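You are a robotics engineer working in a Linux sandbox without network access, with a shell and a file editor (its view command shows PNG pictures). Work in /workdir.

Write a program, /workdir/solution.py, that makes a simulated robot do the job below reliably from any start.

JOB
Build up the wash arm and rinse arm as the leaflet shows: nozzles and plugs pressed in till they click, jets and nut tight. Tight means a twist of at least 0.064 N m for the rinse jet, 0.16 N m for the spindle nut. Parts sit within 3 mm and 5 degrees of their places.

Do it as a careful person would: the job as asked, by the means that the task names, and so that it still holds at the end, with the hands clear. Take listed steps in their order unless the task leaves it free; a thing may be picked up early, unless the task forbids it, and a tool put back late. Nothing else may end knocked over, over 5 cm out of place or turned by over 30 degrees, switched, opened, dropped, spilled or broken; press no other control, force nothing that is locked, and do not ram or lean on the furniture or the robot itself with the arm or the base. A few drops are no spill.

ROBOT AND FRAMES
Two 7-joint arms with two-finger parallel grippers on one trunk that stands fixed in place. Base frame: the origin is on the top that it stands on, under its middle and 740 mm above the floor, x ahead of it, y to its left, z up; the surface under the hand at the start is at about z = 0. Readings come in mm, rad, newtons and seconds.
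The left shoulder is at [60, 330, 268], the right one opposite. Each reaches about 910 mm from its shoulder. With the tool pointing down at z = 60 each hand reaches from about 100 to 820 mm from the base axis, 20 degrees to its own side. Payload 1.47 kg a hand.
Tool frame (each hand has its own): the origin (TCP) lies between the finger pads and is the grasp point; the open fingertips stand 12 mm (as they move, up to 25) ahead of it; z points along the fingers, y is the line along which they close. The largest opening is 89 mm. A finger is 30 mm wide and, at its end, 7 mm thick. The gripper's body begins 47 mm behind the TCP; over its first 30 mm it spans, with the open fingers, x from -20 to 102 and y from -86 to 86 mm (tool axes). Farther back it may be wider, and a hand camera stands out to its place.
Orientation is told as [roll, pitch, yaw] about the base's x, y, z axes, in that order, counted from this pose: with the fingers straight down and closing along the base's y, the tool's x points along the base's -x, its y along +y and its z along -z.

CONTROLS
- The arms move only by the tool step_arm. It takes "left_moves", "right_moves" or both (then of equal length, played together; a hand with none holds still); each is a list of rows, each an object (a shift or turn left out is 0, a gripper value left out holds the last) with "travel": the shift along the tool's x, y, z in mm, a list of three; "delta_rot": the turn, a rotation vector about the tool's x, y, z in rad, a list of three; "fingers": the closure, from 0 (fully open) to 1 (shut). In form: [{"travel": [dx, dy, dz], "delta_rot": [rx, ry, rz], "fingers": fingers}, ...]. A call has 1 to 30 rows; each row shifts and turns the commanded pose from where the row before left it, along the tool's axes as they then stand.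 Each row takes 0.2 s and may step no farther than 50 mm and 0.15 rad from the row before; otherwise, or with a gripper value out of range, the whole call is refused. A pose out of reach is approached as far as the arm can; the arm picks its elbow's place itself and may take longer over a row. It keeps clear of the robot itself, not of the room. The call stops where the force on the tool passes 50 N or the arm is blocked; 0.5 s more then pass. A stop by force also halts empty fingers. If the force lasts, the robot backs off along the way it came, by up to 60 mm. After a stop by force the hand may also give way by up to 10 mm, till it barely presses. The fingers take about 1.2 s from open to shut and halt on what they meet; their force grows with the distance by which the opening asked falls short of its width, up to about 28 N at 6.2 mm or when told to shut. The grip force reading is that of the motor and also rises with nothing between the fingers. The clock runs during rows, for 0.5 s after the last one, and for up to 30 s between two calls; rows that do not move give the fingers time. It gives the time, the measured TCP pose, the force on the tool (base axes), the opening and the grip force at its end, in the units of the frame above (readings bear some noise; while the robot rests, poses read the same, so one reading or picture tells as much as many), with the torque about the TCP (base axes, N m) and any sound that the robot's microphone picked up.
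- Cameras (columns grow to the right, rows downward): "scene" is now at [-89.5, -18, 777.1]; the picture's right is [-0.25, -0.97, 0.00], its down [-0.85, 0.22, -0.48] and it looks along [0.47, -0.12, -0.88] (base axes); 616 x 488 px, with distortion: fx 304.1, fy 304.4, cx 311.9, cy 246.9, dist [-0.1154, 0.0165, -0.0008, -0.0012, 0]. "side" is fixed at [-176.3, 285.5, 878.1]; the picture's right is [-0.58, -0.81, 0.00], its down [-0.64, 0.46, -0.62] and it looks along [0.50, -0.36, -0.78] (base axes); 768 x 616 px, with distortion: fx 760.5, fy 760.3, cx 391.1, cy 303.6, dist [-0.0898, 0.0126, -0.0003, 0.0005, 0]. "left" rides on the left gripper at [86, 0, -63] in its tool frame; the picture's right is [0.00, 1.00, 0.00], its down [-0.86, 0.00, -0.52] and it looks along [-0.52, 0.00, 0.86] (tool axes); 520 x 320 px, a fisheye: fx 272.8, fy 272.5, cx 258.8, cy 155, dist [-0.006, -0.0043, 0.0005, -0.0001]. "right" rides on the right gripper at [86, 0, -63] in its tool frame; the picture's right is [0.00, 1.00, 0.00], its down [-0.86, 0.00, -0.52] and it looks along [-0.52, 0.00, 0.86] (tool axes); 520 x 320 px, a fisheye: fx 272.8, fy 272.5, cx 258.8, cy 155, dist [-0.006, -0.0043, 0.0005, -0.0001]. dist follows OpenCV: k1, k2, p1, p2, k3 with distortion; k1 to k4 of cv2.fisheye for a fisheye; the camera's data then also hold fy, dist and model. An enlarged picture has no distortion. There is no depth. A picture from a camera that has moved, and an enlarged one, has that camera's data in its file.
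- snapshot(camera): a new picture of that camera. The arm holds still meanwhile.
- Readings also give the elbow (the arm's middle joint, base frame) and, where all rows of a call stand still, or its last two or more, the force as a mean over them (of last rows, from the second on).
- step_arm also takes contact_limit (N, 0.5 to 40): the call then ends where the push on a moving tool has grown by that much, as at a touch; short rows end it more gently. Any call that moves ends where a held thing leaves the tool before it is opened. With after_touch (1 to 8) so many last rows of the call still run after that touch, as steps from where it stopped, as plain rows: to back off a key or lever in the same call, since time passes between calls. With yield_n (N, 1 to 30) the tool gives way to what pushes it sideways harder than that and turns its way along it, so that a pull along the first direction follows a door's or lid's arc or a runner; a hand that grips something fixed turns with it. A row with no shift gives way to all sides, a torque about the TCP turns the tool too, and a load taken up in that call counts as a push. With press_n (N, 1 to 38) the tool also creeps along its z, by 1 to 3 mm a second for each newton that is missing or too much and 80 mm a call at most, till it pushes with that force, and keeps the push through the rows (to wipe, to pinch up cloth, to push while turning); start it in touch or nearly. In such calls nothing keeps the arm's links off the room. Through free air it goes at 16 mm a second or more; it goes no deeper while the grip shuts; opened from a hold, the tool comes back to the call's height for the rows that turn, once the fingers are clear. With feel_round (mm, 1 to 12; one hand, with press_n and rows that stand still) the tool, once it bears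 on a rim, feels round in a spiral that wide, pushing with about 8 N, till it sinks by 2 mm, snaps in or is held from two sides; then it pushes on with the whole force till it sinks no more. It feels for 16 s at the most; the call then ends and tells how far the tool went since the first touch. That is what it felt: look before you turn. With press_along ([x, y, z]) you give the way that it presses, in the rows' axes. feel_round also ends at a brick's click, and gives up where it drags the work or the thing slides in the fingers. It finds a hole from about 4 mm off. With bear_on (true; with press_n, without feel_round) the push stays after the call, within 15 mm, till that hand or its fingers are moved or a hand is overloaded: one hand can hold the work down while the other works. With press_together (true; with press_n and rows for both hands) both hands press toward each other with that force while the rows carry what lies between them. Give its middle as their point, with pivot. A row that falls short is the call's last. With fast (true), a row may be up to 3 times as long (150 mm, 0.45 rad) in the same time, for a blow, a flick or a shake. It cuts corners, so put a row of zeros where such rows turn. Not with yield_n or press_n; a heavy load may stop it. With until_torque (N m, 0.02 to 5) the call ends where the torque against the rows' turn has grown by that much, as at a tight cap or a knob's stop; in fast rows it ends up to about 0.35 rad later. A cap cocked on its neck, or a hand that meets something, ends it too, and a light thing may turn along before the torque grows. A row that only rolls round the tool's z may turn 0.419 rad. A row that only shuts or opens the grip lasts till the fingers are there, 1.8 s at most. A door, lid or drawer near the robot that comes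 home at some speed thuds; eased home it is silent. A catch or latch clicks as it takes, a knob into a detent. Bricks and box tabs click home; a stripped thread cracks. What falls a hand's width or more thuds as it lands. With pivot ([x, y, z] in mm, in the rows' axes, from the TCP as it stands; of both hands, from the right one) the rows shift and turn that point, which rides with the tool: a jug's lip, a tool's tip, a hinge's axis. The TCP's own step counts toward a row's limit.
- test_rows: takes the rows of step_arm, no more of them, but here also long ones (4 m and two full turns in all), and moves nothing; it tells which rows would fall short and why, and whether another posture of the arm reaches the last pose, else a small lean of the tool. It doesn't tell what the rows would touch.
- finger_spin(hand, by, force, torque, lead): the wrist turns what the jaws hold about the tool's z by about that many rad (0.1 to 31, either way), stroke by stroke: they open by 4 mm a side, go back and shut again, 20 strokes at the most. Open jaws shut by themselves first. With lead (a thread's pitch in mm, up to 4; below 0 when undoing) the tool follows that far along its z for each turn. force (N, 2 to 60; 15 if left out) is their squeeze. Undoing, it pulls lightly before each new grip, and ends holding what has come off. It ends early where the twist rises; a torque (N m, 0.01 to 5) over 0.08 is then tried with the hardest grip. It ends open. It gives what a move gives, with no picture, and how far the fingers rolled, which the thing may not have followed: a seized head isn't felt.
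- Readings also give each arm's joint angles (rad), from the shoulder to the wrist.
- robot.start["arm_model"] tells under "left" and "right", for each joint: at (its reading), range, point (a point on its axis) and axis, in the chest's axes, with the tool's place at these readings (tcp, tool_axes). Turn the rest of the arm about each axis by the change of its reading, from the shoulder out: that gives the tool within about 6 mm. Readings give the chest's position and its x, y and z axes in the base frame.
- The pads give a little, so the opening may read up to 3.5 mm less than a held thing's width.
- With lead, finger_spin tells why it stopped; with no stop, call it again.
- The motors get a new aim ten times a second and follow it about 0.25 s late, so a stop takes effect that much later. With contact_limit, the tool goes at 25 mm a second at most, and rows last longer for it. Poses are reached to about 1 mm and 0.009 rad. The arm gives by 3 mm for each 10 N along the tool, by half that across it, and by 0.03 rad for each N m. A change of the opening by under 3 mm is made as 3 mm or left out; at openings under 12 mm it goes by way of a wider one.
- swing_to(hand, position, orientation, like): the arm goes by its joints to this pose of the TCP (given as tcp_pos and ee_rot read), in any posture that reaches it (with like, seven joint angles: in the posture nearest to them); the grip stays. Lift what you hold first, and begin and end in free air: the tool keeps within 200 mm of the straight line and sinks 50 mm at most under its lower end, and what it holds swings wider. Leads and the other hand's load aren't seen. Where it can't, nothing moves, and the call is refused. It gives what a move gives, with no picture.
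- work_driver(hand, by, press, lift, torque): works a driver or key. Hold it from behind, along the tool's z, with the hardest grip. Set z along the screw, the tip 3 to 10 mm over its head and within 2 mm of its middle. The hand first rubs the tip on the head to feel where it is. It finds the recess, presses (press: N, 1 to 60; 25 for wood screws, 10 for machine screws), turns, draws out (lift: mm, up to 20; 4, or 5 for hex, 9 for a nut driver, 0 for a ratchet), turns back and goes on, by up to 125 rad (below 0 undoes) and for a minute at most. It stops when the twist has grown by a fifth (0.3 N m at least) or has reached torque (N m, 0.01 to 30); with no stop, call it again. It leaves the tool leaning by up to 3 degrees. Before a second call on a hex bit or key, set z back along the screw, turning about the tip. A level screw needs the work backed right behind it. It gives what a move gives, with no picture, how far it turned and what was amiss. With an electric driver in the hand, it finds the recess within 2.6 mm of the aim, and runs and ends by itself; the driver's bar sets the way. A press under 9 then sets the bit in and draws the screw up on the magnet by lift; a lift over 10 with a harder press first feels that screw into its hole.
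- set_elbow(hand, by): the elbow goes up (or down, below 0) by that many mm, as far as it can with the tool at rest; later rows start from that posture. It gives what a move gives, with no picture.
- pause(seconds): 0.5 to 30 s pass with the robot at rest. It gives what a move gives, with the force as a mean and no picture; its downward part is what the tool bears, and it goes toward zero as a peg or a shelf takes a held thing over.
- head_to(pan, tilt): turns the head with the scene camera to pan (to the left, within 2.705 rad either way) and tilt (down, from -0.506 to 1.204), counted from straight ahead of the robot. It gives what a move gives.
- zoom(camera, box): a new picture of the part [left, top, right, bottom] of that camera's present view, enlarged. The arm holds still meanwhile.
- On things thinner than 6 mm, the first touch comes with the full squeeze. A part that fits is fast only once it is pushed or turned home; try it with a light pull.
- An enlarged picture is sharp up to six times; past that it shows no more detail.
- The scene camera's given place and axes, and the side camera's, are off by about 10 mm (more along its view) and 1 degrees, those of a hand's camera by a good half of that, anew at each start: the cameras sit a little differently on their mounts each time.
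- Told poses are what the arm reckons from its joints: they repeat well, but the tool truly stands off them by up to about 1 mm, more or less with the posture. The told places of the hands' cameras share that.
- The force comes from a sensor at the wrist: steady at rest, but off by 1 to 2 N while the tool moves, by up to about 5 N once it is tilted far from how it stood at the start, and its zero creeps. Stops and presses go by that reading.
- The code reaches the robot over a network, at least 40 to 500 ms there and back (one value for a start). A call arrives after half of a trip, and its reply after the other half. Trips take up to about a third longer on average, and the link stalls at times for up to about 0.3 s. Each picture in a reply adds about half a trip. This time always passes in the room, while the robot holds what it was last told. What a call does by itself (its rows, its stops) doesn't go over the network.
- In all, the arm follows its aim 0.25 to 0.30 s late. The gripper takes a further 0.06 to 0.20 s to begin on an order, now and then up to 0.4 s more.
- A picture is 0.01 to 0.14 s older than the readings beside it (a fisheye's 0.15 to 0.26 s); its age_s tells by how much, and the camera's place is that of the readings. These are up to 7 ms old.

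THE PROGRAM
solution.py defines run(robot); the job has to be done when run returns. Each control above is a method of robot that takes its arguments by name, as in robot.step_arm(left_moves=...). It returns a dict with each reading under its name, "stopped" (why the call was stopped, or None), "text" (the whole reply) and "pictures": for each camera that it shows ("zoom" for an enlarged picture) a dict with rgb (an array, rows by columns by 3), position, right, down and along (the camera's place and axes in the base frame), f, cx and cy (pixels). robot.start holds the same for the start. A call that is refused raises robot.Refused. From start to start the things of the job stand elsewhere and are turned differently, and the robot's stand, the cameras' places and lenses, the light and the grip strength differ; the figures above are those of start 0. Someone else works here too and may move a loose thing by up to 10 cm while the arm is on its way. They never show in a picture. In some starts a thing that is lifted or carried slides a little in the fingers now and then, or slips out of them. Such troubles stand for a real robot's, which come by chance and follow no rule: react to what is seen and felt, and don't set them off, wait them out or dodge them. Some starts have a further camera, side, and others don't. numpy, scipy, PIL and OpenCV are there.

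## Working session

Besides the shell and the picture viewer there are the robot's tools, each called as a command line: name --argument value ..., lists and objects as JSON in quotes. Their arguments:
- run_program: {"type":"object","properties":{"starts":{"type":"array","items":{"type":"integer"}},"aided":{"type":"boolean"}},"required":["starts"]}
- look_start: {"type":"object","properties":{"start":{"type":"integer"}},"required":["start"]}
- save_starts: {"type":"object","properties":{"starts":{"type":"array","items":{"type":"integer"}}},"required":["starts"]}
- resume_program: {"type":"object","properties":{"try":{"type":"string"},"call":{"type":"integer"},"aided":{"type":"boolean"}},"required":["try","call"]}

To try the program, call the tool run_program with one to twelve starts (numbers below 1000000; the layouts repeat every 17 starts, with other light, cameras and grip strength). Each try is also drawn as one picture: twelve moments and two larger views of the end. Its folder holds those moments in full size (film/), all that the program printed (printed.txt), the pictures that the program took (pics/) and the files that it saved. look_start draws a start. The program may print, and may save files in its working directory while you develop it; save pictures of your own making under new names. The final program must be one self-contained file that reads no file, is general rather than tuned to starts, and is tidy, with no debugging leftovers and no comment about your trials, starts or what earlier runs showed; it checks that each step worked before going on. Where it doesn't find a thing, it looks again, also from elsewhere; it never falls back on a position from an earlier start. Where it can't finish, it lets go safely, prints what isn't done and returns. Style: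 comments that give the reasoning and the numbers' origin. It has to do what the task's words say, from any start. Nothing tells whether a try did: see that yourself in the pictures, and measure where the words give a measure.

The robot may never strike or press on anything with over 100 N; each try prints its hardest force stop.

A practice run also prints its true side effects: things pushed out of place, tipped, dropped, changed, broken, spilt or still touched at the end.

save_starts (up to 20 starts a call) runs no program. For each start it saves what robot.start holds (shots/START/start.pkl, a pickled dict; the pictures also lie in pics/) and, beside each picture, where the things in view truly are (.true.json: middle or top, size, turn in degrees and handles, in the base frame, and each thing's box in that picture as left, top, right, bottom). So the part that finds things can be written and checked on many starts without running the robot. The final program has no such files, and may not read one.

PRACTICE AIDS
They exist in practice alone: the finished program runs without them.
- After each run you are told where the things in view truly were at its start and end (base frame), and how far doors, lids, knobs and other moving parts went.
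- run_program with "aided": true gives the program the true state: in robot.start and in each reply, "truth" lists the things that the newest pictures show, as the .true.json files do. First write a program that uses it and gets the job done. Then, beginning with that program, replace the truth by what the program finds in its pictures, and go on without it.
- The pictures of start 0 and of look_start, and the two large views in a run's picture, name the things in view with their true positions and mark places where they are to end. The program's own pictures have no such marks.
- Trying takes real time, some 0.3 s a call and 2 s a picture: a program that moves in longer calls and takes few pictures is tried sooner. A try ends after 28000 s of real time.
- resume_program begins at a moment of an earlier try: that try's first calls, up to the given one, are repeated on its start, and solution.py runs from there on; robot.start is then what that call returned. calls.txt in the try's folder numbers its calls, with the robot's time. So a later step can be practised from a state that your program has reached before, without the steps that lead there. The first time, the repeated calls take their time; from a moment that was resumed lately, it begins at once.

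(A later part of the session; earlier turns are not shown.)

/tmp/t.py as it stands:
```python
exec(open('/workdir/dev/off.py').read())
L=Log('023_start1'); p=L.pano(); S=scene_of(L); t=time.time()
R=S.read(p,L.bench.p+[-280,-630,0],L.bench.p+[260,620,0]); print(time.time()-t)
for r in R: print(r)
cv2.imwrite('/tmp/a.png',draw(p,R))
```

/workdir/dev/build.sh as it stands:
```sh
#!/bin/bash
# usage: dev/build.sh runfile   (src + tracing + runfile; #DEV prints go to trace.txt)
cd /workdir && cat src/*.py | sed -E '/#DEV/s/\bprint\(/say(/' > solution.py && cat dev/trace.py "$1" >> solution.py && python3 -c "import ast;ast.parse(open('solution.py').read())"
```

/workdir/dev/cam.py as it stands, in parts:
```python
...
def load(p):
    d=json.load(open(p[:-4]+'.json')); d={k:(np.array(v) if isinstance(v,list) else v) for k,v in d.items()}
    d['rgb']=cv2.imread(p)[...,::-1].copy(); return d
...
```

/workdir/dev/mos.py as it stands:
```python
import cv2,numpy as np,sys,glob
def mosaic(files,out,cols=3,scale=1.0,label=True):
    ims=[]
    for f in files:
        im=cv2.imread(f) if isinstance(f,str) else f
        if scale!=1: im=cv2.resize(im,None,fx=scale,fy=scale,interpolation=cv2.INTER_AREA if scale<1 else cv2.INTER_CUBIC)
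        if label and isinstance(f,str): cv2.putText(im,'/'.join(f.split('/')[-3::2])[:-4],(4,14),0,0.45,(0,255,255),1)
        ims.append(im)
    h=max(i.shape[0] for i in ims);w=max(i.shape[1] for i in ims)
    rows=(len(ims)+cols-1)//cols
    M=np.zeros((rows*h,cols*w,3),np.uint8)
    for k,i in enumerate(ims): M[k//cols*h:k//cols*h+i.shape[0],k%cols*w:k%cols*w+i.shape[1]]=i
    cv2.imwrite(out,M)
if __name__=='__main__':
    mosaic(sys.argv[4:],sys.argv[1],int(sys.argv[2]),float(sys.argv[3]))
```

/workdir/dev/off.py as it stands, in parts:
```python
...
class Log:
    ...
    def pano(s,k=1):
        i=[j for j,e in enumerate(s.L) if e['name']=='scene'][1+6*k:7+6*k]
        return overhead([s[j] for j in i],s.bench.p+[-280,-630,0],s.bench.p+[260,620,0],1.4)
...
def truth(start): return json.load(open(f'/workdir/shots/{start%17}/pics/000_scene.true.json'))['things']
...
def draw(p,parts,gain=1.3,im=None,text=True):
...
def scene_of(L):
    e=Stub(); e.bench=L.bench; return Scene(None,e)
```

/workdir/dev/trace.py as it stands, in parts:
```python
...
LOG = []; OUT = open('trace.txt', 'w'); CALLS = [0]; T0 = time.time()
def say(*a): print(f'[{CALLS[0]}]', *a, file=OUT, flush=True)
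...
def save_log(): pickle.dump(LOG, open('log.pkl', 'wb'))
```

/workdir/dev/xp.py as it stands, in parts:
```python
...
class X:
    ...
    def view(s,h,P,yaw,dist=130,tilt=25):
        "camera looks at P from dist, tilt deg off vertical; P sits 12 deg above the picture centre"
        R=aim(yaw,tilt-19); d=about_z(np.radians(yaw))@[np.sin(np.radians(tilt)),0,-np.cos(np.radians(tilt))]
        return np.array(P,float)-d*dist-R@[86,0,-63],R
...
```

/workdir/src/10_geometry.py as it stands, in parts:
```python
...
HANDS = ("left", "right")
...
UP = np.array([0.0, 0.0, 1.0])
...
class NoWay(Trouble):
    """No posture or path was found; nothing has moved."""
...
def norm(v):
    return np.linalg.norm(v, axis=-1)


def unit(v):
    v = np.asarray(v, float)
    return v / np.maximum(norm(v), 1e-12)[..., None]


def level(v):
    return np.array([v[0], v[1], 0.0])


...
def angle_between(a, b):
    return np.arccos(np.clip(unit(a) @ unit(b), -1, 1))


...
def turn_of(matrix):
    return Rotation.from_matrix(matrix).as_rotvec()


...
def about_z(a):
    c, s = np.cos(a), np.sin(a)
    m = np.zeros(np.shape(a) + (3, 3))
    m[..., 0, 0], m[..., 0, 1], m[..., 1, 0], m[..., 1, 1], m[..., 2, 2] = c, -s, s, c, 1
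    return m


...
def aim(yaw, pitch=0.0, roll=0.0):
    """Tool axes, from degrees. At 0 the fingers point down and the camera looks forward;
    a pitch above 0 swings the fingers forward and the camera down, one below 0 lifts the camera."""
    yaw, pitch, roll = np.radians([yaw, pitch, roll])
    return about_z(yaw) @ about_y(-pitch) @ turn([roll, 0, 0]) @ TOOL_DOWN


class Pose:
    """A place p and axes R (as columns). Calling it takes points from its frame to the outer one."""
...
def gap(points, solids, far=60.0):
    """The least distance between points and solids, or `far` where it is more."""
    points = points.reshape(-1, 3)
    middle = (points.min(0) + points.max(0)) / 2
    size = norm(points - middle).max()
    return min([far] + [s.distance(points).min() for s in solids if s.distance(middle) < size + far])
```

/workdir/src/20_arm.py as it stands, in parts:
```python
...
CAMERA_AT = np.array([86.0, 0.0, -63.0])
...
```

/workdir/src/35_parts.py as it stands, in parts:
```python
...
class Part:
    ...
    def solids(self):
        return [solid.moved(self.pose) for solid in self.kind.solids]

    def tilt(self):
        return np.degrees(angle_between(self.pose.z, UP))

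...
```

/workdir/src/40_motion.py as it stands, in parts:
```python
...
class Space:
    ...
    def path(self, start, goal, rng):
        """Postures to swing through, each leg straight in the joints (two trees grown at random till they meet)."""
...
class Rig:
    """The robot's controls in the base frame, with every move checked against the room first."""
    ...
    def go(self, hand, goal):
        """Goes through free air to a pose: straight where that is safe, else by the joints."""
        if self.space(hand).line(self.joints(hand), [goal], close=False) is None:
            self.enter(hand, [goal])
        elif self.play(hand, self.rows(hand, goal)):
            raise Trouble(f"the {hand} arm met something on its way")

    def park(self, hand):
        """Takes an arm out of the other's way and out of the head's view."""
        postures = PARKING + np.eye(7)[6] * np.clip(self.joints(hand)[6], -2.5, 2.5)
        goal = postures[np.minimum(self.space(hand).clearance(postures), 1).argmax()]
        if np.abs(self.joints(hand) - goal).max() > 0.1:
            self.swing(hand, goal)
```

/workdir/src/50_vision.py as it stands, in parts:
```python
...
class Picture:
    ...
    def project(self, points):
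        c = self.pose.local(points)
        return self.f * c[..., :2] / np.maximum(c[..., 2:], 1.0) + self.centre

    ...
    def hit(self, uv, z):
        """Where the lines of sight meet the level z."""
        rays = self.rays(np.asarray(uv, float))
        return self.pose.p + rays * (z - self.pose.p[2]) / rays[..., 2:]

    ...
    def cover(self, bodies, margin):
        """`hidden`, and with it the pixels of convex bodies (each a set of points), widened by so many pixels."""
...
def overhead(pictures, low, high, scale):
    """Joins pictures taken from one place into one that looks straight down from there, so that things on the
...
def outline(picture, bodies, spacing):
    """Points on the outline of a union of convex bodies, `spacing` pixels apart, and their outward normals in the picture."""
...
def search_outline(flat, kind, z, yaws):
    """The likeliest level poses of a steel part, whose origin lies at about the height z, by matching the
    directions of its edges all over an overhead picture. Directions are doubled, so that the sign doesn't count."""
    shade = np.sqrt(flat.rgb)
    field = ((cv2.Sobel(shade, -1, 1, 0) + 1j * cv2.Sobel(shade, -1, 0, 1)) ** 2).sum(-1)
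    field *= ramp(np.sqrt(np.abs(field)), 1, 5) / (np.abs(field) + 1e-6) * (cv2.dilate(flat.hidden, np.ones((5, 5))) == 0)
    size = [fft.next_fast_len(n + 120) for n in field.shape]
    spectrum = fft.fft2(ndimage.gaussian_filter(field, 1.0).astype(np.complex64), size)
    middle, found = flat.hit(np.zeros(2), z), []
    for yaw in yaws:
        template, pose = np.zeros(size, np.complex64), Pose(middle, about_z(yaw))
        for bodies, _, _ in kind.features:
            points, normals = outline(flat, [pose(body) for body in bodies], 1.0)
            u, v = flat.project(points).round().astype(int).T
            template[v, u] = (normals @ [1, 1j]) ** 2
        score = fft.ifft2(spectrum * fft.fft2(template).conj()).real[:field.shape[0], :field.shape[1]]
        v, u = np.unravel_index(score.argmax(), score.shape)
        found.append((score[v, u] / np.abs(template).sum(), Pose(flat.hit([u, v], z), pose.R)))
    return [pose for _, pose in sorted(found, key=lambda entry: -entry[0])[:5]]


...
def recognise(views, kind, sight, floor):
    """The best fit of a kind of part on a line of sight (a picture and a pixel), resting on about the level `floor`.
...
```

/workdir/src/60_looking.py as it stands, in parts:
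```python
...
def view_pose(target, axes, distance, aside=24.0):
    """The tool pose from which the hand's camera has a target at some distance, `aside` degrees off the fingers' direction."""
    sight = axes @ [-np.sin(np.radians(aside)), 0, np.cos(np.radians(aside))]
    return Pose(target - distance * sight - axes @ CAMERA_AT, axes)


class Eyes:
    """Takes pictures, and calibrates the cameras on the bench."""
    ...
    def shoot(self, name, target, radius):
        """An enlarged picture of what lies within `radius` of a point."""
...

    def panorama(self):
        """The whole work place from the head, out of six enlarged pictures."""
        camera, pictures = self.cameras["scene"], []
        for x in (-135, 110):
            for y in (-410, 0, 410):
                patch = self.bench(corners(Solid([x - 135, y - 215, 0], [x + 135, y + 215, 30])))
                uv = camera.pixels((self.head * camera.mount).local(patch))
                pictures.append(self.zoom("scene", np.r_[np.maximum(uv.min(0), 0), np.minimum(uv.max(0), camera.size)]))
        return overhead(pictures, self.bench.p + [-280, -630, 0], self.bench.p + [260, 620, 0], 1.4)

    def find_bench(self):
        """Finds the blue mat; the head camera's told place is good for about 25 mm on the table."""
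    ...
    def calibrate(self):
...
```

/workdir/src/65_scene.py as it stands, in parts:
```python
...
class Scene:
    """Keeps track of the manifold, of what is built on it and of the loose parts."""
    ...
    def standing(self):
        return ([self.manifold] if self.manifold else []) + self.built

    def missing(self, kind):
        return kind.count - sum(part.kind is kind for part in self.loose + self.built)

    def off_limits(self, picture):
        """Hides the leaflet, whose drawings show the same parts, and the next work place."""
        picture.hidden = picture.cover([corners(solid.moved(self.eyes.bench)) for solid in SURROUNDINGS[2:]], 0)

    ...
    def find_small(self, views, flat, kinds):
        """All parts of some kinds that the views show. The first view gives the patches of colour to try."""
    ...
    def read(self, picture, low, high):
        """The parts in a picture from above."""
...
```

```bash
cd /workdir && python3 - <<'E'
p='/workdir/src/50_vision.py'; s=open(p).read()
a=s.index('    middle, found = flat.hit(np.zeros(2), z), []'); b=s.index('    return [pose for _, pose in sorted(found')
s=s[:a]+'''    face, found = kind.bodies[0][:, 2].max(), []
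    for yaw in yaws:
        template, pose = np.zeros(size, np.complex64), Pose(flat.hit([0, 0], z + face), about_z(yaw))
        for bodies, _, _ in (kind.features[0], kind.features[-1]):
            points, normals = outline(flat, [pose(body * [1, 1, 0]) for body in bodies], 1.0)
            u, v = flat.project(points).round().astype(int).T
            template[v, u] = (normals @ [1, 1j]) ** 2
        score = fft.ifft2(spectrum * fft.fft2(template).conj()).real[:field.shape[0], :field.shape[1]]
        v, u = np.unravel_index(score.argmax(), score.shape)
        found.append((score[v, u] / np.abs(template).sum(), Pose(flat.hit([u, v], z + face) - face * UP, pose.R)))
'''+s[b:]
open(p,'w').write(s)
p='/workdir/src/60_looking.py'; s=open(p).read()
s=s.replace('''    def panorama(self):''','''    def view(self, hand, target, radius, slant, solids, unlike=None, distance=185.0):
        """A hand's picture of a place, from the nearest pose whose line of sight is free of the solids, slants from
        the vertical by so many degrees (from, to), and differs by 30 degrees from that of the picture `unlike`."""
        now = self.rig.pose(hand)
        poses = [view_pose(target, aim(yaw, pitch), distance, aside) for yaw in range(0, 360, 30)
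                 for pitch in (0, -20, -40, -60, 15) for aside in (14, 28, 42) if slant[0] <= abs(pitch + aside) <= slant[1]]
        for pose in sorted(poses, key=lambda p: norm(p.p - now.p) + 120 * norm(turn_of(now.R.T @ p.R)) + 250 * (1 + p.z[2])):
            sight = unit(pose(CAMERA_AT) - target)
            if unlike and angle_between(sight, unlike.pose.p - target) < np.radians(30):
                continue
            if gap(target + np.arange(25, distance, 6)[:, None] * sight, solids) < 12:
                continue
            try:
                self.rig.go(hand, pose)
            except NoWay:
                continue
            return self.shoot(hand, target, radius)
        raise NoWay(f"the {hand} camera has no view of this place")

    def panorama(self):''')
open(p,'w').write(s)
p='/workdir/src/65_scene.py'; s=open(p).read()
s+='''
    def survey(self):
        """Looks the whole bench over with the head."""
        for hand in HANDS:
            self.rig.park(hand)
        bench = self.eyes.bench.p
        found = self.read(self.eyes.panorama(), bench + [-280, -630, 0], bench + [260, 620, 0])
        self.loose = []
        for part in found:
            if part.kind is MANIFOLD:
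                self.manifold = part
            else:
                self.loose.append(part)
        self.update_work()

    def update_work(self):
        self.rig.work = [solid for part in self.standing() for solid in part.solids()]

    def masks(self, pictures, parts):
        return [(picture, picture.cover([body for part in parts for body in part.bodies()], 3)) for picture in pictures]

    def two_views(self, hand, target, radius, subject=None):
        tall = [solid for part in self.standing() + self.loose if part is not subject and part.kind not in SMALL_KINDS
                for solid in part.solids()]
        steep = self.eyes.view(hand, target, radius, (0, 28), tall)
        return [steep, self.eyes.view(hand, target, radius, (36, 48), tall, steep)]

    def read_close(self, pictures, place):
        """The small parts round a place in a hand's two pictures."""
        large = self.standing() + [part for part in self.loose if part.kind in ARMS]
        for picture in pictures:
            self.off_limits(picture)
        views = self.masks(pictures, large)
        flat = overhead(pictures[:1], place - 70, place + 70, 1.0)
        flat.hidden = flat.cover([body for part in large for body in part.bodies()], 0)
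        found = [part for part in self.find_small(views, flat, SMALL_KINDS) if norm(level(part.pose.p - place)) < 45]
        for i, part in enumerate(found):
            others = [other for other in found if other is not part]
            if any(norm(other.pose.p - part.pose.p) < other.kind.radius + part.kind.radius + 12 for other in others):
                sight = flat, flat.project(part.pose.p)
                found[i] = recognise(self.masks(pictures, large + others), part.kind, sight, (part.pose(part.kind.points))[:, 2].min())
        return found

    def inspect(self, hand, place):
        """Measures the small parts round a place with a hand's camera, and forgets those that aren't there."""
        found = self.read_close(self.two_views(hand, place, 55), place)
        self.loose = found + [part for part in self.loose if part.kind in ARMS or (
            norm(level(part.pose.p - place)) > 20 and all(norm(level(part.pose.p - new.pose.p)) > 14 for new in found))]
        return found
'''
open(p,'w').write(s)
E
cat > /tmp/r.py <<'E'
def run(robot):
    rig=Rig(robot); eyes=Eyes(rig); notes=[]
    try:
        eyes.find_bench()
        for h in HANDS: rig.park(h)
        eyes.calibrate(); S=Scene(rig,eyes); S.survey()
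        for p in [S.manifold]+S.loose: say('head',p)
        todo=[p.pose.p for p in S.loose if p.kind in SMALL_KINDS]
        for h in HANDS:
            mine=[p for p in todo if (p[1]>eyes.bench.p[1])==(h=='left')]
            while mine:
                p=min(mine,key=lambda p:norm(p-rig.pose(h).p)); mine=[m for m in mine if m is not p]
                try: f=S.inspect(h,p)
                except NoWay as e: say('noway',p,e); continue
                notes.append(('small',p,len(LOG)-2)); say(p,f)
            for a in [S.manifold]+[p for p in S.loose if p.kind in ARMS]:
                if (a.kind is RINSE_ARM)==(h=='right'):
                    try: S.two_views(h,a.pose.p+UP*(40 if a.kind is MANIFOLD else 0),85,a); notes.append((a.kind.name,a.pose.p,len(LOG)-2))
                    except NoWay as e: say('noway',a,e)
            rig.park(h)
        print('time',rig.state['time_s'],CALLS,round(time.time()-T0))
    finally: save_log(); pickle.dump(notes,open('notes.pkl','wb'))
E
dev/build.sh /tmp/r.py; python3 /tmp/t.py | head -4
```

```text
3.379019021987915
manifold[322.3  50.7  -0. ] t0 a0 s0.67?
wash[444.7 150.3  30.8] t1 a90 s0.85?
rinse[128.2  13.3  17.9] t1 a82 s0.76?
```

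run_program --starts '[0,3,6,9,14]'

```text
start 0: the program ran to its end; ended at 269 s after 222 calls; force stops 0; side effects: none; picture: runs/024_start0/film.png
truly, at the start (base frame, mm): arm manifold middle [370.0, -100.0, 77.0], turned -90.0 degrees; seal ring middle [315.0, 25.0, 12.0], turned 90.0 degrees; thrust washer middle [405.0, 25.0, 12.0], turned 90.0 degrees; wash arm middle [496.0, -14.0, 29.0], turned -90.0 degrees; bearing bush middle [232.0, 39.0, 24.0], turned 179.0 degrees; spacer sleeve middle [234.0, -116.0, 16.0], turned -29.0 degrees; rinse arm middle [178.0, -152.0, 9.0], turned 92.0 degrees; top washer middle [294.0, -523.0, 4.0], turned -58.0 degrees; wash nozzle middle [229.0, 252.0, 11.0], turned 171.0 degrees; wash nozzle middle [243.0, 152.0, 19.0], turned 9.0 degrees; wash nozzle middle [269.0, 99.0, 19.0], turned -69.0 degrees; wash nozzle middle [310.0, 279.0, 11.0], turned 55.0 degrees; wash nozzle middle [362.0, 297.0, 11.0], turned 164.0 degrees; wash nozzle middle [418.0, 273.0, 11.0], turned 90.0 degrees; end plug middle [192.0, 98.0, 13.0], turned -68.0 degrees; end plug middle [266.0, 201.0, 21.0], turned -86.0 degrees
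truly, at the end (base frame, mm): arm manifold middle [370.0, -100.0, 77.0], turned -90.0 degrees; seal ring middle [315.0, 25.0, 12.0], turned 90.0 degrees; thrust washer middle [405.0, 25.0, 12.0], turned 90.0 degrees; wash arm middle [496.0, -14.0, 29.0], turned -90.0 degrees; bearing bush middle [232.0, 39.0, 24.0], turned 179.0 degrees; spacer sleeve middle [234.0, -116.0, 16.0], turned -29.0 degrees; rinse arm middle [178.0, -152.0, 9.0], turned 92.0 degrees; top washer middle [294.0, -523.0, 4.0], turned -58.0 degrees; wash nozzle middle [229.0, 252.0, 11.0], turned 171.0 degrees; wash nozzle middle [243.0, 152.0, 19.0], turned 9.0 degrees; wash nozzle middle [269.0, 99.0, 19.0], turned -69.0 degrees; wash nozzle middle [310.0, 279.0, 11.0], turned 55.0 degrees; wash nozzle middle [362.0, 297.0, 11.0], turned 164.0 degrees; wash nozzle middle [418.0, 273.0, 11.0], turned 90.0 degrees; end plug middle [192.0, 98.0, 13.0], turned -68.0 degrees; end plug middle [266.0, 201.0, 21.0], turned -86.0 degrees
time 269.1 [222] 221

start 3: the program ran to its end; ended at 255 s after 229 calls; force stops 0; side effects: none; picture: runs/024_start3/film.png
truly, at the start (base frame, mm): arm manifold middle [370.0, 0.0, 77.0], turned -90.0 degrees; seal ring middle [315.0, 125.0, 12.0], turned 90.0 degrees; thrust washer middle [405.0, 125.0, 12.0], turned 90.0 degrees; wash arm middle [505.0, 92.0, 29.0], turned 88.0 degrees; bearing bush middle [139.0, -90.0, 16.0], turned 26.0 degrees; spacer sleeve middle [389.0, -100.0, 16.0], turned -75.0 degrees; rinse arm middle [183.0, 115.0, 15.0], turned -112.0 degrees; top washer middle [379.0, -391.0, 4.0], turned 56.0 degrees; wash nozzle middle [310.0, 300.0, 23.0], turned 90.0 degrees; wash nozzle middle [422.0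, 355.0, 11.0], turned -55.0 degrees; wash nozzle middle [365.0, 197.0, 23.0], turned -2.0 degrees; wash nozzle middle [347.0, 336.0, 19.0], turned 19.0 degrees; wash nozzle middle [280.0, 396.0, 11.0], turned -170.0 degrees; wash nozzle middle [294.0, 349.0, 12.0], turned 51.0 degrees; end plug middle [359.0, 387.0, 13.0], turned -82.0 degrees; end plug middle [420.0, 248.0, 23.0], turned 90.0 degrees
truly, at the end (base frame, mm): arm manifold middle [370.0, 0.0, 77.0], turned -90.0 degrees; seal ring middle [315.0, 125.0, 12.0], turned 90.0 degrees; thrust washer middle [405.0, 125.0, 12.0], turned 90.0 degrees; wash arm middle [505.0, 92.0, 29.0], turned 88.0 degrees; bearing bush middle [139.0, -90.0, 16.0], turned 26.0 degrees; spacer sleeve middle [389.0, -100.0, 16.0], turned -75.0 degrees; rinse arm middle [183.0, 115.0, 15.0], turned -112.0 degrees; top washer middle [379.0, -391.0, 4.0], turned 56.0 degrees; wash nozzle middle [310.0, 300.0, 23.0], turned 90.0 degrees; wash nozzle middle [422.0, 355.0, 11.0], turned -55.0 degrees; wash nozzle middle [365.0, 197.0, 23.0], turned -2.0 degrees; wash nozzle middle [347.0, 336.0, 19.0], turned 19.0 degrees; wash nozzle middle [280.0, 396.0, 11.0], turned -170.0 degrees; wash nozzle middle [294.0, 349.0, 12.0], turned 51.0 degrees; end plug middle [359.0, 387.0, 13.0], turned -82.0 degrees; end plug middle [420.0, 248.0, 23.0], turned 90.0 degrees
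time 254.8 [229] 220

start 6: the program ran to its end; ended at 286 s after 211 calls; force stops 0; side effects: none; picture: runs/024_start6/film.png
truly, at the start (base frame, mm): arm manifold middle [370.0, -50.0, 77.0], turned -90.0 degrees; seal ring middle [252.0, 78.0, 12.0], turned 17.0 degrees; thrust washer middle [334.0, 74.0, 12.0], turned 177.0 degrees; wash arm middle [495.0, 50.0, 29.0], turned -90.0 degrees; bearing bush middle [177.0, 3.0, 16.0], turned 30.0 degrees; spacer sleeve middle [384.0, -156.0, 16.0], turned 9.0 degrees; rinse arm middle [240.0, -130.0, 25.0], turned -90.0 degrees; top washer middle [258.0, -349.0, 12.0], turned 79.0 degrees; wash nozzle middle [264.0, 243.0, 18.0], turned -24.0 degrees; wash nozzle middle [241.0, 140.0, 18.0], turned -67.0 degrees; wash nozzle middle [274.0, 302.0, 11.0], turned -141.0 degrees; wash nozzle middle [189.0, 112.0, 11.0], turned 142.0 degrees; wash nozzle middle [337.0, 290.0, 18.0], turned -141.0 degrees; wash nozzle middle [202.0, 161.0, 18.0], turned -93.0 degrees; end plug middle [260.0, 184.0, 21.0], turned -100.0 degrees; end plug middle [438.0, 339.0, 13.0], turned 136.0 degrees
truly, at the end (base frame, mm): arm manifold middle [370.0, -50.0, 77.0], turned -90.0 degrees; seal ring middle [252.0, 78.0, 12.0], turned 17.0 degrees; thrust washer middle [334.0, 74.0, 12.0], turned 177.0 degrees; wash arm middle [495.0, 50.0, 29.0], turned -90.0 degrees; bearing bush middle [177.0, 3.0, 16.0], turned 30.0 degrees; spacer sleeve middle [384.0, -156.0, 16.0], turned 9.0 degrees; rinse arm middle [240.0, -130.0, 25.0], turned -90.0 degrees; top washer middle [258.0, -349.0, 12.0], turned 79.0 degrees; wash nozzle middle [264.0, 243.0, 18.0], turned -24.0 degrees; wash nozzle middle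 [241.0, 140.0, 18.0], turned -67.0 degrees; wash nozzle middle [274.0, 302.0, 11.0], turned -141.0 degrees; wash nozzle middle [189.0, 112.0, 11.0], turned 142.0 degrees; wash nozzle middle [337.0, 290.0, 18.0], turned -141.0 degrees; wash nozzle middle [202.0, 161.0, 18.0], turned -93.0 degrees; end plug middle [260.0, 184.0, 21.0], turned -100.0 degrees; end plug middle [438.0, 339.0, 13.0], turned 136.0 degrees
time 285.9 [211] 232

start 9: the program crashed; ended at 134 s after 121 calls; force stops 0; side effects: none; picture: runs/024_start9/film.png
truly, at the start (base frame, mm): arm manifold middle [370.0, 0.0, 77.0], turned -90.0 degrees; seal ring middle [315.0, 125.0, 12.0], turned 90.0 degrees; thrust washer middle [405.0, 125.0, 12.0], turned 90.0 degrees; wash arm middle [495.0, 100.0, 29.0], turned -90.0 degrees; bearing bush middle [337.0, -129.0, 24.0], turned 45.0 degrees; spacer sleeve middle [437.0, -122.0, 16.0], turned -107.0 degrees; rinse arm middle [186.0, -75.0, 18.0], turned -120.0 degrees; top washer middle [316.0, -345.0, 10.0], turned 43.0 degrees; wash nozzle middle [272.0, 307.0, 19.0], turned -131.0 degrees; wash nozzle middle [433.0, 355.0, 11.0], turned -47.0 degrees; wash nozzle middle [258.0, 260.0, 18.0], turned 25.0 degrees; wash nozzle middle [249.0, 216.0, 19.0], turned 39.0 degrees; wash nozzle middle [233.0, 299.0, 19.0], turned -93.0 degrees; wash nozzle middle [307.0, 354.0, 10.0], turned 38.0 degrees; end plug middle [384.0, 379.0, 13.0], turned 60.0 degrees; end plug middle [144.0, 195.0, 13.0], turned -104.0 degrees
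truly, at the end (base frame, mm): arm manifold middle [370.0, 0.0, 77.0], turned -90.0 degrees; seal ring middle [315.0, 125.0, 12.0], turned 90.0 degrees; thrust washer middle [405.0, 125.0, 12.0], turned 90.0 degrees; wash arm middle [495.0, 100.0, 29.0], turned -90.0 degrees; bearing bush middle [337.0, -129.0, 24.0], turned 45.0 degrees; spacer sleeve middle [437.0, -122.0, 16.0], turned -107.0 degrees; rinse arm middle [186.0, -75.0, 18.0], turned -120.0 degrees; top washer middle [316.0, -345.0, 10.0], turned 43.0 degrees; wash nozzle middle [272.0, 307.0, 19.0], turned -131.0 degrees; wash nozzle middle [433.0, 355.0, 11.0], turned -47.0 degrees; wash nozzle middle [258.0, 260.0, 18.0], turned 25.0 degrees; wash nozzle middle [249.0, 216.0, 19.0], turned 39.0 degrees; wash nozzle middle [233.0, 299.0, 19.0], turned -93.0 degrees; wash nozzle middle [307.0, 354.0, 10.0], turned 38.0 degrees; end plug middle [384.0, 379.0, 13.0], turned 60.0 degrees; end plug middle [144.0, 195.0, 13.0], turned -104.0 degrees
Traceback (most recent call last):
  File "solution.py", line 1296, in run
    try: f=S.inspect(h,p)
           ~~~~~~~~~^^^^^
  File "solution.py", line 1254, in inspect
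    found = self.read_close(self.two_views(hand, place, 55), place)
                            ~~~~~~~~~~~~~~^^^^^^^^^^^^^^^^^
  File "solution.py", line 1234, in two_views
    return [steep, self.eyes.view(hand, target, radius, (36, 48), tall, steep)]
                   ~~~~~~~~~~~~~~^^^^^^^^^^^^^^^^^^^^^^^^^^^^^^^^^^^^^^^^^^^^^
  File "solution.py", line 1056, in view
    self.rig.go(hand, pose)
    ~~~~~~~~~~~^^^^^^^^^^^^
  File "solution.py", line 705, in go
    self.enter(hand, [goal])
    ~~~~~~~~~~^^^^^^^^^^^^^^
  File "solution.py", line 699, in enter
    self.swing(hand, start)
    ~~~~~~~~~~^^^^^^^^^^^^^
  File "solution.py", line 671, in swing
    self.swing_leg(hand, leg)
    ~~~~~~~~~~~~~~^^^^^^^^^^^
  File "solution.py", line 692, in swing_leg
    raise Trouble(f"the {hand} arm met something on its way")
<run_path>.Trouble: the left arm met something on its way

start 14: the program ran to its end; ended at 228 s after 217 calls; force stops 0; side effects: none; picture: runs/024_start14/film.png
truly, at the start (base frame, mm): arm manifold middle [370.0, 0.0, 77.0], turned -90.0 degrees; seal ring middle [315.0, 125.0, 12.0], turned 90.0 degrees; thrust washer middle [237.0, 113.0, 12.0], turned 169.0 degrees; wash arm middle [495.0, 100.0, 29.0], turned -90.0 degrees; bearing bush middle [315.0, -125.0, 24.0], turned 90.0 degrees; spacer sleeve middle [390.0, -125.0, 16.0], turned 90.0 degrees; rinse arm middle [193.0, 47.0, 20.0], turned -116.0 degrees; top washer middle [264.0, -201.0, 12.0], turned -11.0 degrees; wash nozzle middle [291.0, 408.0, 10.0], turned 109.0 degrees; wash nozzle middle [214.0, 257.0, 19.0], turned -10.0 degrees; wash nozzle middle [245.0, 259.0, 19.0], turned 163.0 degrees; wash nozzle middle [257.0, 384.0, 10.0], turned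 -106.0 degrees; wash nozzle middle [394.0, 397.0, 11.0], turned 146.0 degrees; wash nozzle middle [393.0, 158.0, 19.0], turned -95.0 degrees; end plug middle [400.0, 339.0, 21.0], turned 65.0 degrees; end plug middle [307.0, 387.0, 13.0], turned 83.0 degrees
truly, at the end (base frame, mm): arm manifold middle [370.0, 0.0, 77.0], turned -90.0 degrees; seal ring middle [315.0, 125.0, 12.0], turned 90.0 degrees; thrust washer middle [237.0, 113.0, 12.0], turned 169.0 degrees; wash arm middle [495.0, 100.0, 29.0], turned -90.0 degrees; bearing bush middle [315.0, -125.0, 24.0], turned 90.0 degrees; spacer sleeve middle [390.0, -125.0, 16.0], turned 90.0 degrees; rinse arm middle [193.0, 47.0, 20.0], turned -116.0 degrees; top washer middle [264.0, -201.0, 12.0], turned -11.0 degrees; wash nozzle middle [291.0, 408.0, 10.0], turned 109.0 degrees; wash nozzle middle [214.0, 257.0, 19.0], turned -10.0 degrees; wash nozzle middle [245.0, 259.0, 19.0], turned 163.0 degrees; wash nozzle middle [257.0, 384.0, 10.0], turned -106.0 degrees; wash nozzle middle [394.0, 397.0, 11.0], turned 146.0 degrees; wash nozzle middle [393.0, 158.0, 19.0], turned -95.0 degrees; end plug middle [400.0, 339.0, 21.0], turned 65.0 degrees; end plug middle [307.0, 387.0, 13.0], turned 83.0 degrees
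time 228.1 [217] 199
```

```bash
cd /workdir; grep -h -E "STOP|REFUS|noway|bench|left \[|right \[|head \[" runs/024_*/trace.txt | cut -c1-200; tail -4 runs/024_start9/trace.txt | cut -c1-250; tail -4 runs/024_start9/calls.txt
cat > dev/ev.py <<'E'
# offline evaluation of inspect on data runs: python3 dev/ev.py run [show]
exec(open('/workdir/dev/off.py').read())
import os
def true_centre(p):
    k=p.kind; h=k.points[:,2]; return p.pose([0,0,(h.min()+h.max())/2])
ims=[]
for d in sorted(glob.glob('/workdir/runs/'+sys.argv[1])):
    run=os.path.basename(d); st=int(run.split('start')[1]); L=Log(run); S=scene_of(L); T=truth(st); p=L.pano()
    R=S.read(p,L.bench.p+[-280,-630,0],L.bench.p+[260,620,0]); cv2.imwrite(f'/tmp/pano{st}.png',draw(p,R))
    S.manifold=R[0]; S.loose=R[1:]
    print(run,'head:',{k.name.split()[-1]+k.name[0]:S.missing(k) for k in SMALL_KINDS if S.missing(k)},[round(r.share,2) for r in R[:3]],'min',round(min(r.share for r in R[3:]),2))
    errs=[]
    for tag,place,i in pickle.load(open(d+'/notes.pkl','rb')):
        if tag!='small': continue
        P=[L[i],L[i+1]]; F=S.read_close(P,place); f=min(F,key=lambda f:norm(level(f.pose.p-place)),default=None); bad=True
        if f is None or norm(level(f.pose.p-place))>20: print('   none at',place)
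        else:
            t=min(T,key=lambda t:norm(np.array(t['centre'])-true_centre(f))); e=true_centre(f)-t['centre']
            if norm(e)<20:
                bad=t['name']!=f.kind.name or norm(e)>2 or abs(t['tilt']-f.tilt())>5 or f.share<0.65; errs.append(np.r_[e,f.tilt()-t['tilt']])
                if bad: print('   ',f,'true',t['name'],t['centre'],t['tilt'])
            else:
                bad=f.share<0.65 or min(abs(f.tilt()-a) for a in (0,90,180))>4
                if bad: print('   ',f)
        if bad or len(sys.argv)>2: ims+=[cv2.resize(draw(q,F),None,fx=0.6,fy=0.6,interpolation=cv2.INTER_AREA) for q in P]
    print('   median err',np.median(errs,0),'mad',np.median(np.abs(errs),0))
if ims: mosaic(ims[:30],'/tmp/a.png',6)
E
python3 dev/ev.py '024*'
```

```text
[30] left [ 4.41  7.68  1.79 -0.36  0.23 -0.35  0.1  -9.54 -3.49] 0.07484134886019689 6 [1.   0.99 0.93]
[52] right [-3.26 -0.61 -9.95  0.1   0.16  0.4   5.43 -3.69 -3.6 ] 0.0585918569234849 6 [0.91 0.88 0.83]
[56] bench [ 370.08 -100.47    0.  ] 0.000843691606093433 -1.1776549564908692
[62] head [13.05  9.95  6.7 ] [ 1.01 -0.4   2.03] 0.598880709238355 [0.97 1.01 0.99]
[29] left [ 3.66  2.24 -2.97 -0.19  0.45  0.76  3.63 -2.48 -0.35] 0.08825972491843004 6 [1.02 1.   0.94]
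[50] right [-4.95 -3.86 -2.51  0.66  1.05 -0.05  5.37 -3.49  0.03] 0.0871870425240786 6 [1.01 0.96 0.9 ]
[54] bench [369.77   0.15   0.  ] 0.0007498658868794195 -0.5442252913438779
[60] head [-8.94 13.65  2.72] [ 1.28  0.49 -0.04] 0.6702218947369852 [1.   0.98 0.94]
[120] noway [235.97 113.27  11.99] the left camera has no view of this place
[29] left [ 2.09 -1.32 12.66 -0.42 -0.32  1.06 -1.99 -5.9  -2.17] 0.08022083733018803 6 [0.9  0.86 0.77]
[50] right [ 0.64  0.91 -7.32 -0.38 -0.5   0.86  0.9  -1.93 -2.56] 0.08731271273572361 6 [0.93 0.88 0.79]
[54] bench [369.44  -0.25   0.  ] -0.0012455482730711065 -0.7083156461750377
[60] head [-0.45  3.12 14.28] [ 0.   -0.5   0.81] 0.6621206193037723 [0.95 0.91 0.83]
[28] left [-2.65  0.94 -4.21  0.23 -1.01  0.9  -3.32  4.48 -0.55] 0.07373471467629145 6 [1.   0.99 0.95]
[49] right [-4.55 -2.14  5.21  0.16  0.26 -1.76  3.11  2.67  0.76] 0.08232585199449005 6 [0.86 0.86 0.81]
[53] bench [369.83 -49.8    0.  ] 0.0004705697362550332 0.2233589699787899
[59] head [7.83 8.19 0.25] [ 0.22 -0.02 -1.4 ] 0.6289993289900142 [0.96 0.93 0.88]
[29] left [-1.66 -5.62 -4.58  1.13  0.32  0.3   3.91  8.65 -1.78] 0.0723952472957361 6 [1.08 1.04 0.98]
[50] right [ 1.87  7.63 -5.33  0.55 -0.1  -0.27 -2.85  1.54 -1.78] 0.06459387897587665 6 [1.09 1.01 0.94]
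[54] bench [369.97  -0.21   0.  ] -0.0002921304478620268 -0.03341065106349106
[60] head [-5.12 17.69  9.04] [1.16 2.   0.94] 0.6175129780408818 [1.06 1.05 1.02]
[121]    STOP swing_to stopped (left hand): the arm was blocked; the commanded pose is now the measured one
[100] [234.13 298.21  18.39] [nozzle[235.8 298.9  18.2] t90 a-3 s0.98, nozzle[270.5 308.2  18. ] t89 a139 s0.86]
[107] [258.44 256.87  18.39] [nozzle[259.6 256.9  18.3] t90 a-66 s0.97, nozzle[251.  213.7  18.5] t90 a-52 s0.93]
[113] [249.84 213.13  18.39] [nozzle[259.4 256.6  18.1] t89 a-66 s0.95, nozzle[250.9 213.3  18.3] t90 a-52 s0.88]
[121]    STOP swing_to stopped (left hand): the arm was blocked; the commanded pose is now the measured one
118 128.5 s swing_to
119 130.4 s swing_to
120 131.8 s swing_to
121 134.0 s swing_to
024_start0 head: {} [0.6, 0.85, 0.61] min 0.59
    nozzle[417.7 269.    9.2] t89 a-90 s0.86 true wash nozzle [418.0, 273.0, 11.0] 90
    bush[231.5  37.5  33.9] t1 a-5 s0.65 true bearing bush [232.0, 39.0, 24.0] 0
    plug[192.3  96.4  16.1] t4 a8 s0.71 true end plug [192.0, 98.0, 13.0] 0
    nut[ 491.8 -344.7   24.6] t6 a14 s0.53
   none at [ 411.39 -389.17   18.24]
    jet[ 340.3 -492.3   10.7] t91 a26 s0.60
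    top[ 294.9 -522.8    2.7] t9 a1 s0.63 true top washer [294.0, -523.0, 4.0] 0
    jet[ 269.7 -387.1   20.4] t166 a167 s0.54
    jet[ 177.1 -336.8   12.5] t11 a-11 s0.55
   median err [-0.26 -1.2  -0.46  0.21] mad [0.33 1.2  0.46 0.56]
024_start14 head: {} [0.62, 0.85, 0.69] min 0.52
    plug[306.9 386.6   8.7] t177 a-179 s0.59 true end plug [307.0, 387.0, 13.0] 180
    nozzle[390.3 156.2  18.2] t91 a176 s0.82 true wash nozzle [393.0, 158.0, 19.0] 90
    nut[ 506.8 -244.8   26.1] t4 a9 s0.57
   none at [ 433.08 -175.28   18.26]
    bush[ 314.5 -124.4   34.3] t1 a-7 s0.61 true bearing bush [315.0, -125.0, 24.0] 0
    jet[ 259.5 -307.6   21.1] t175 a160 s0.47
    jet[ 204.6 -304.3   20.9] t173 a-170 s0.54
    jet[ 268.8 -356.8   13.7] t6 a-2 s0.63
   median err [-0.06 -0.36 -0.15  0.88] mad [0.24 0.51 0.41 1.4 ]
024_start3 head: {} [0.64, 0.86, 0.76] min 0.55
    plug[419.9 247.4  27.9] t1 a16 s0.64 true end plug [420.0, 248.0, 23.0] 0
    nozzle[365.  196.2  26. ] t7 a-5 s0.66 true wash nozzle [365.0, 197.0, 23.0] 0
    nozzle[310.9 299.8  24.6] t168 a-176 s0.64 true wash nozzle [310.0, 300.0, 23.0] 0
    plug[359.1 386.8  17.3] t3 a8 s0.65 true end plug [359.0, 387.0, 13.0] 0
    nut[ 476.  -292.7   25.1] t172 a162 s0.53
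    jet[ 407.6 -400.7   11.8] t15 a10 s0.68
    jet[ 262.6 -376.6   13. ] t4 a-25 s0.66
    jet[ 212.7 -246.1   20.8] t12 a-4 s0.55
    jet[ 310.3 -189.2   21.1] t16 a10 s0.67
   median err [-0.01 -0.39  0.    1.12] mad [0.12 0.57 0.36 1.12]
024_start6 head: {} [0.62, 0.86, 0.82] min 0.46
   none at [175.26   3.48  26.51]
    nut[ 498.6 -330.    24.7] t7 a0 s0.53
    jet[ 413.5 -440.1   10.3] t83 a128 s0.57
    jet[ 212.9 -353.6   20.8] t172 a176 s0.59
    jet[ 179.8 -286.1   13. ] t4 a3 s0.64
   median err [-0.32  0.37 -0.16  0.61] mad [0.36 0.37 0.42 0.78]
024_start9 head: {'washert': 1} [0.62, 0.86, 0.72] min 0.53
   none at [383.59 378.73  17.48]
   median err [ 0.11 -0.39 -0.5  -0.02] mad [0.31 0.39 0.5  0.4 ]
```

View /tmp/a.png

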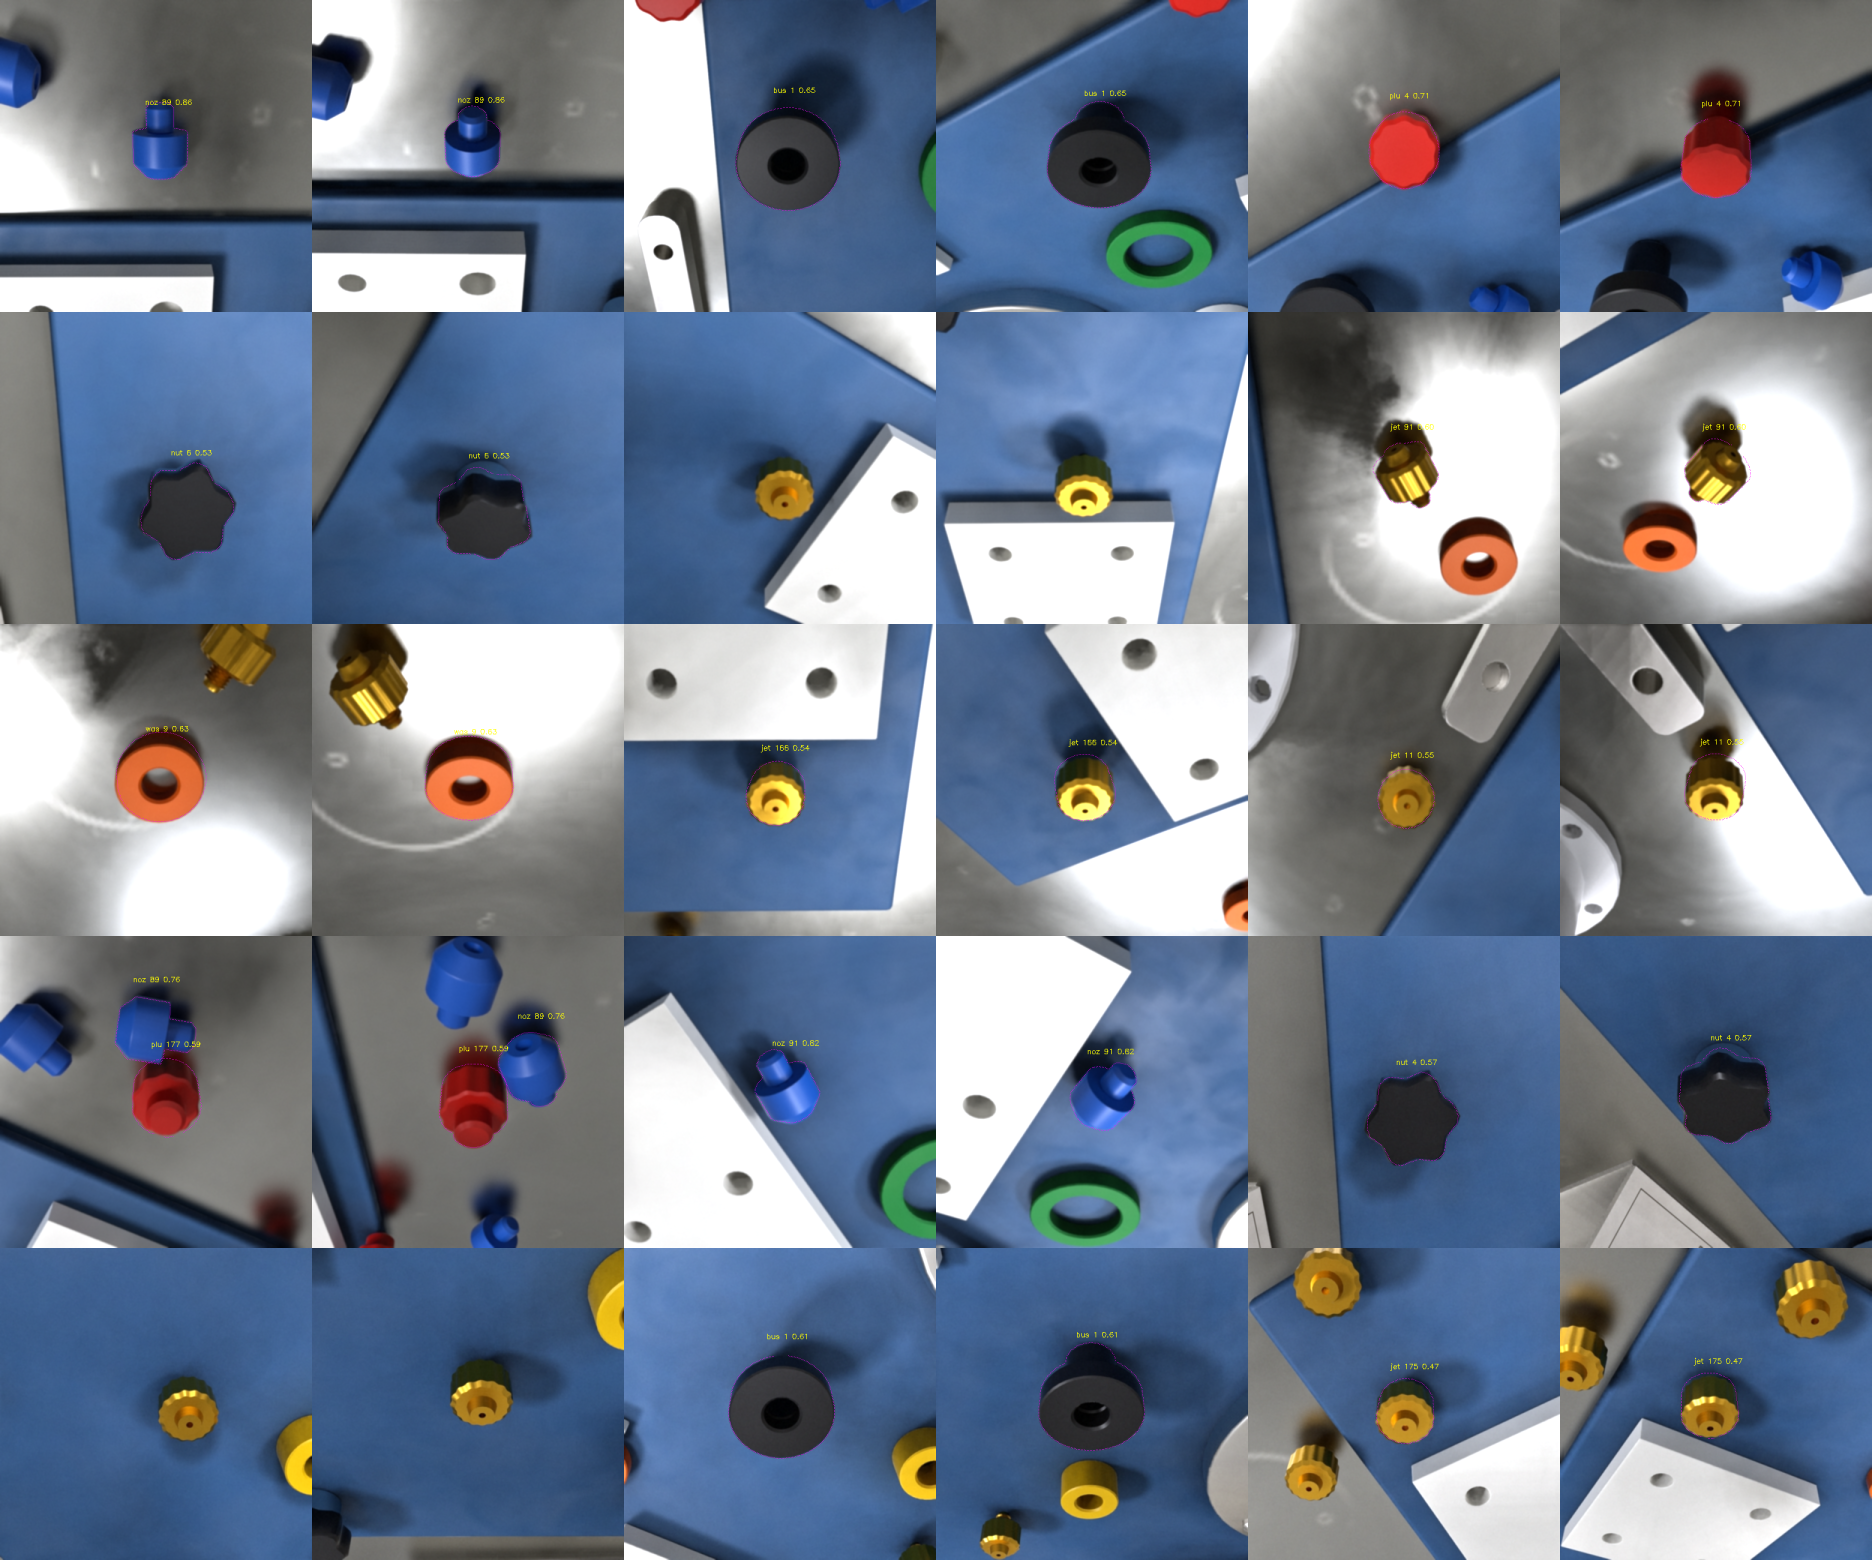

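```bash
cd /workdir && ls runs/024_start9/film; python3 dev/mos.py /tmp/b.png 2 0.8 $(ls runs/024_start9/film/*.png | tail -2); grep "^\[1[01]" runs/024_start9/trace.txt | cut -c1-100 | tail -2; grep head runs/024_start9/trace.txt | sed -n '2,30p' | cut -c10-70 | tr '\n' ';'
```

```text
00_0s.png
01_8s.png
02_19s.png
03_36s.png
04_50s.png
05_60s.png
06_72s.png
07_84s.png
08_96s.png
09_112s.png
10_127s.png
11_134s.png
[107] [258.44 256.87  18.39] [nozzle[259.6 256.9  18.3] t90 a-66 s0.97, nozzle[251.  213.7  18.5] t9
[113] [249.84 213.13  18.39] [nozzle[259.4 256.6  18.1] t89 a-66 s0.95, nozzle[250.9 213.3  18.3] t9
 manifold[371.5  -0.1   0. ] t0 a-0 s0.62?; wash[493.5  99.6  31.4] t1 a90 s0.86?; rinse[184.5 -75.1  16.4] t4 a60 s0.72?; plug[383.6 378.7  17.5] t0 a4 s0.93?; spacer[ 437.4 -122.5   16. ] t0 a5 s0.93?; jet[ 388.5 -383.5   10.2] t180 a-168 s0.91?; jet[ 230.4 -348.2   10.2] t180 a167 s0.86?; nut[ 468.7 -285.9   25. ] t91 a148 s0.85?; seal[315. 125.  12.] t1 a-1 s0.83?; thrust[404.8 124.9  12. ] t0 a1 s0.81?; nozzle[307.1 350.5  10.4] t90 a-53 s0.81?; plug[142.4 194.3   8.5] t180 a-173 s0.81?; nozzle[258.4 256.9  18.4] t90 a-62 s0.79?; nozzle[431.2 356.8  10.4] t91 a130 s0.79?; nozzle[249.8 213.1  18.4] t89 a-54 s0.78?; nozzle[234.1 298.2  18.4] t90 a-1 s0.77?; nozzle[269.8 307.4  18.4] t90 a141 s0.76?; bush[ 336.2 -128.9   34.5] t1 a1 s0.69?; jet[ 259.6 -277.    18.3] t90 a-58 s0.54?; jet[ 413.  -276.4   18.3] t90 a-34 s0.53?;
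```

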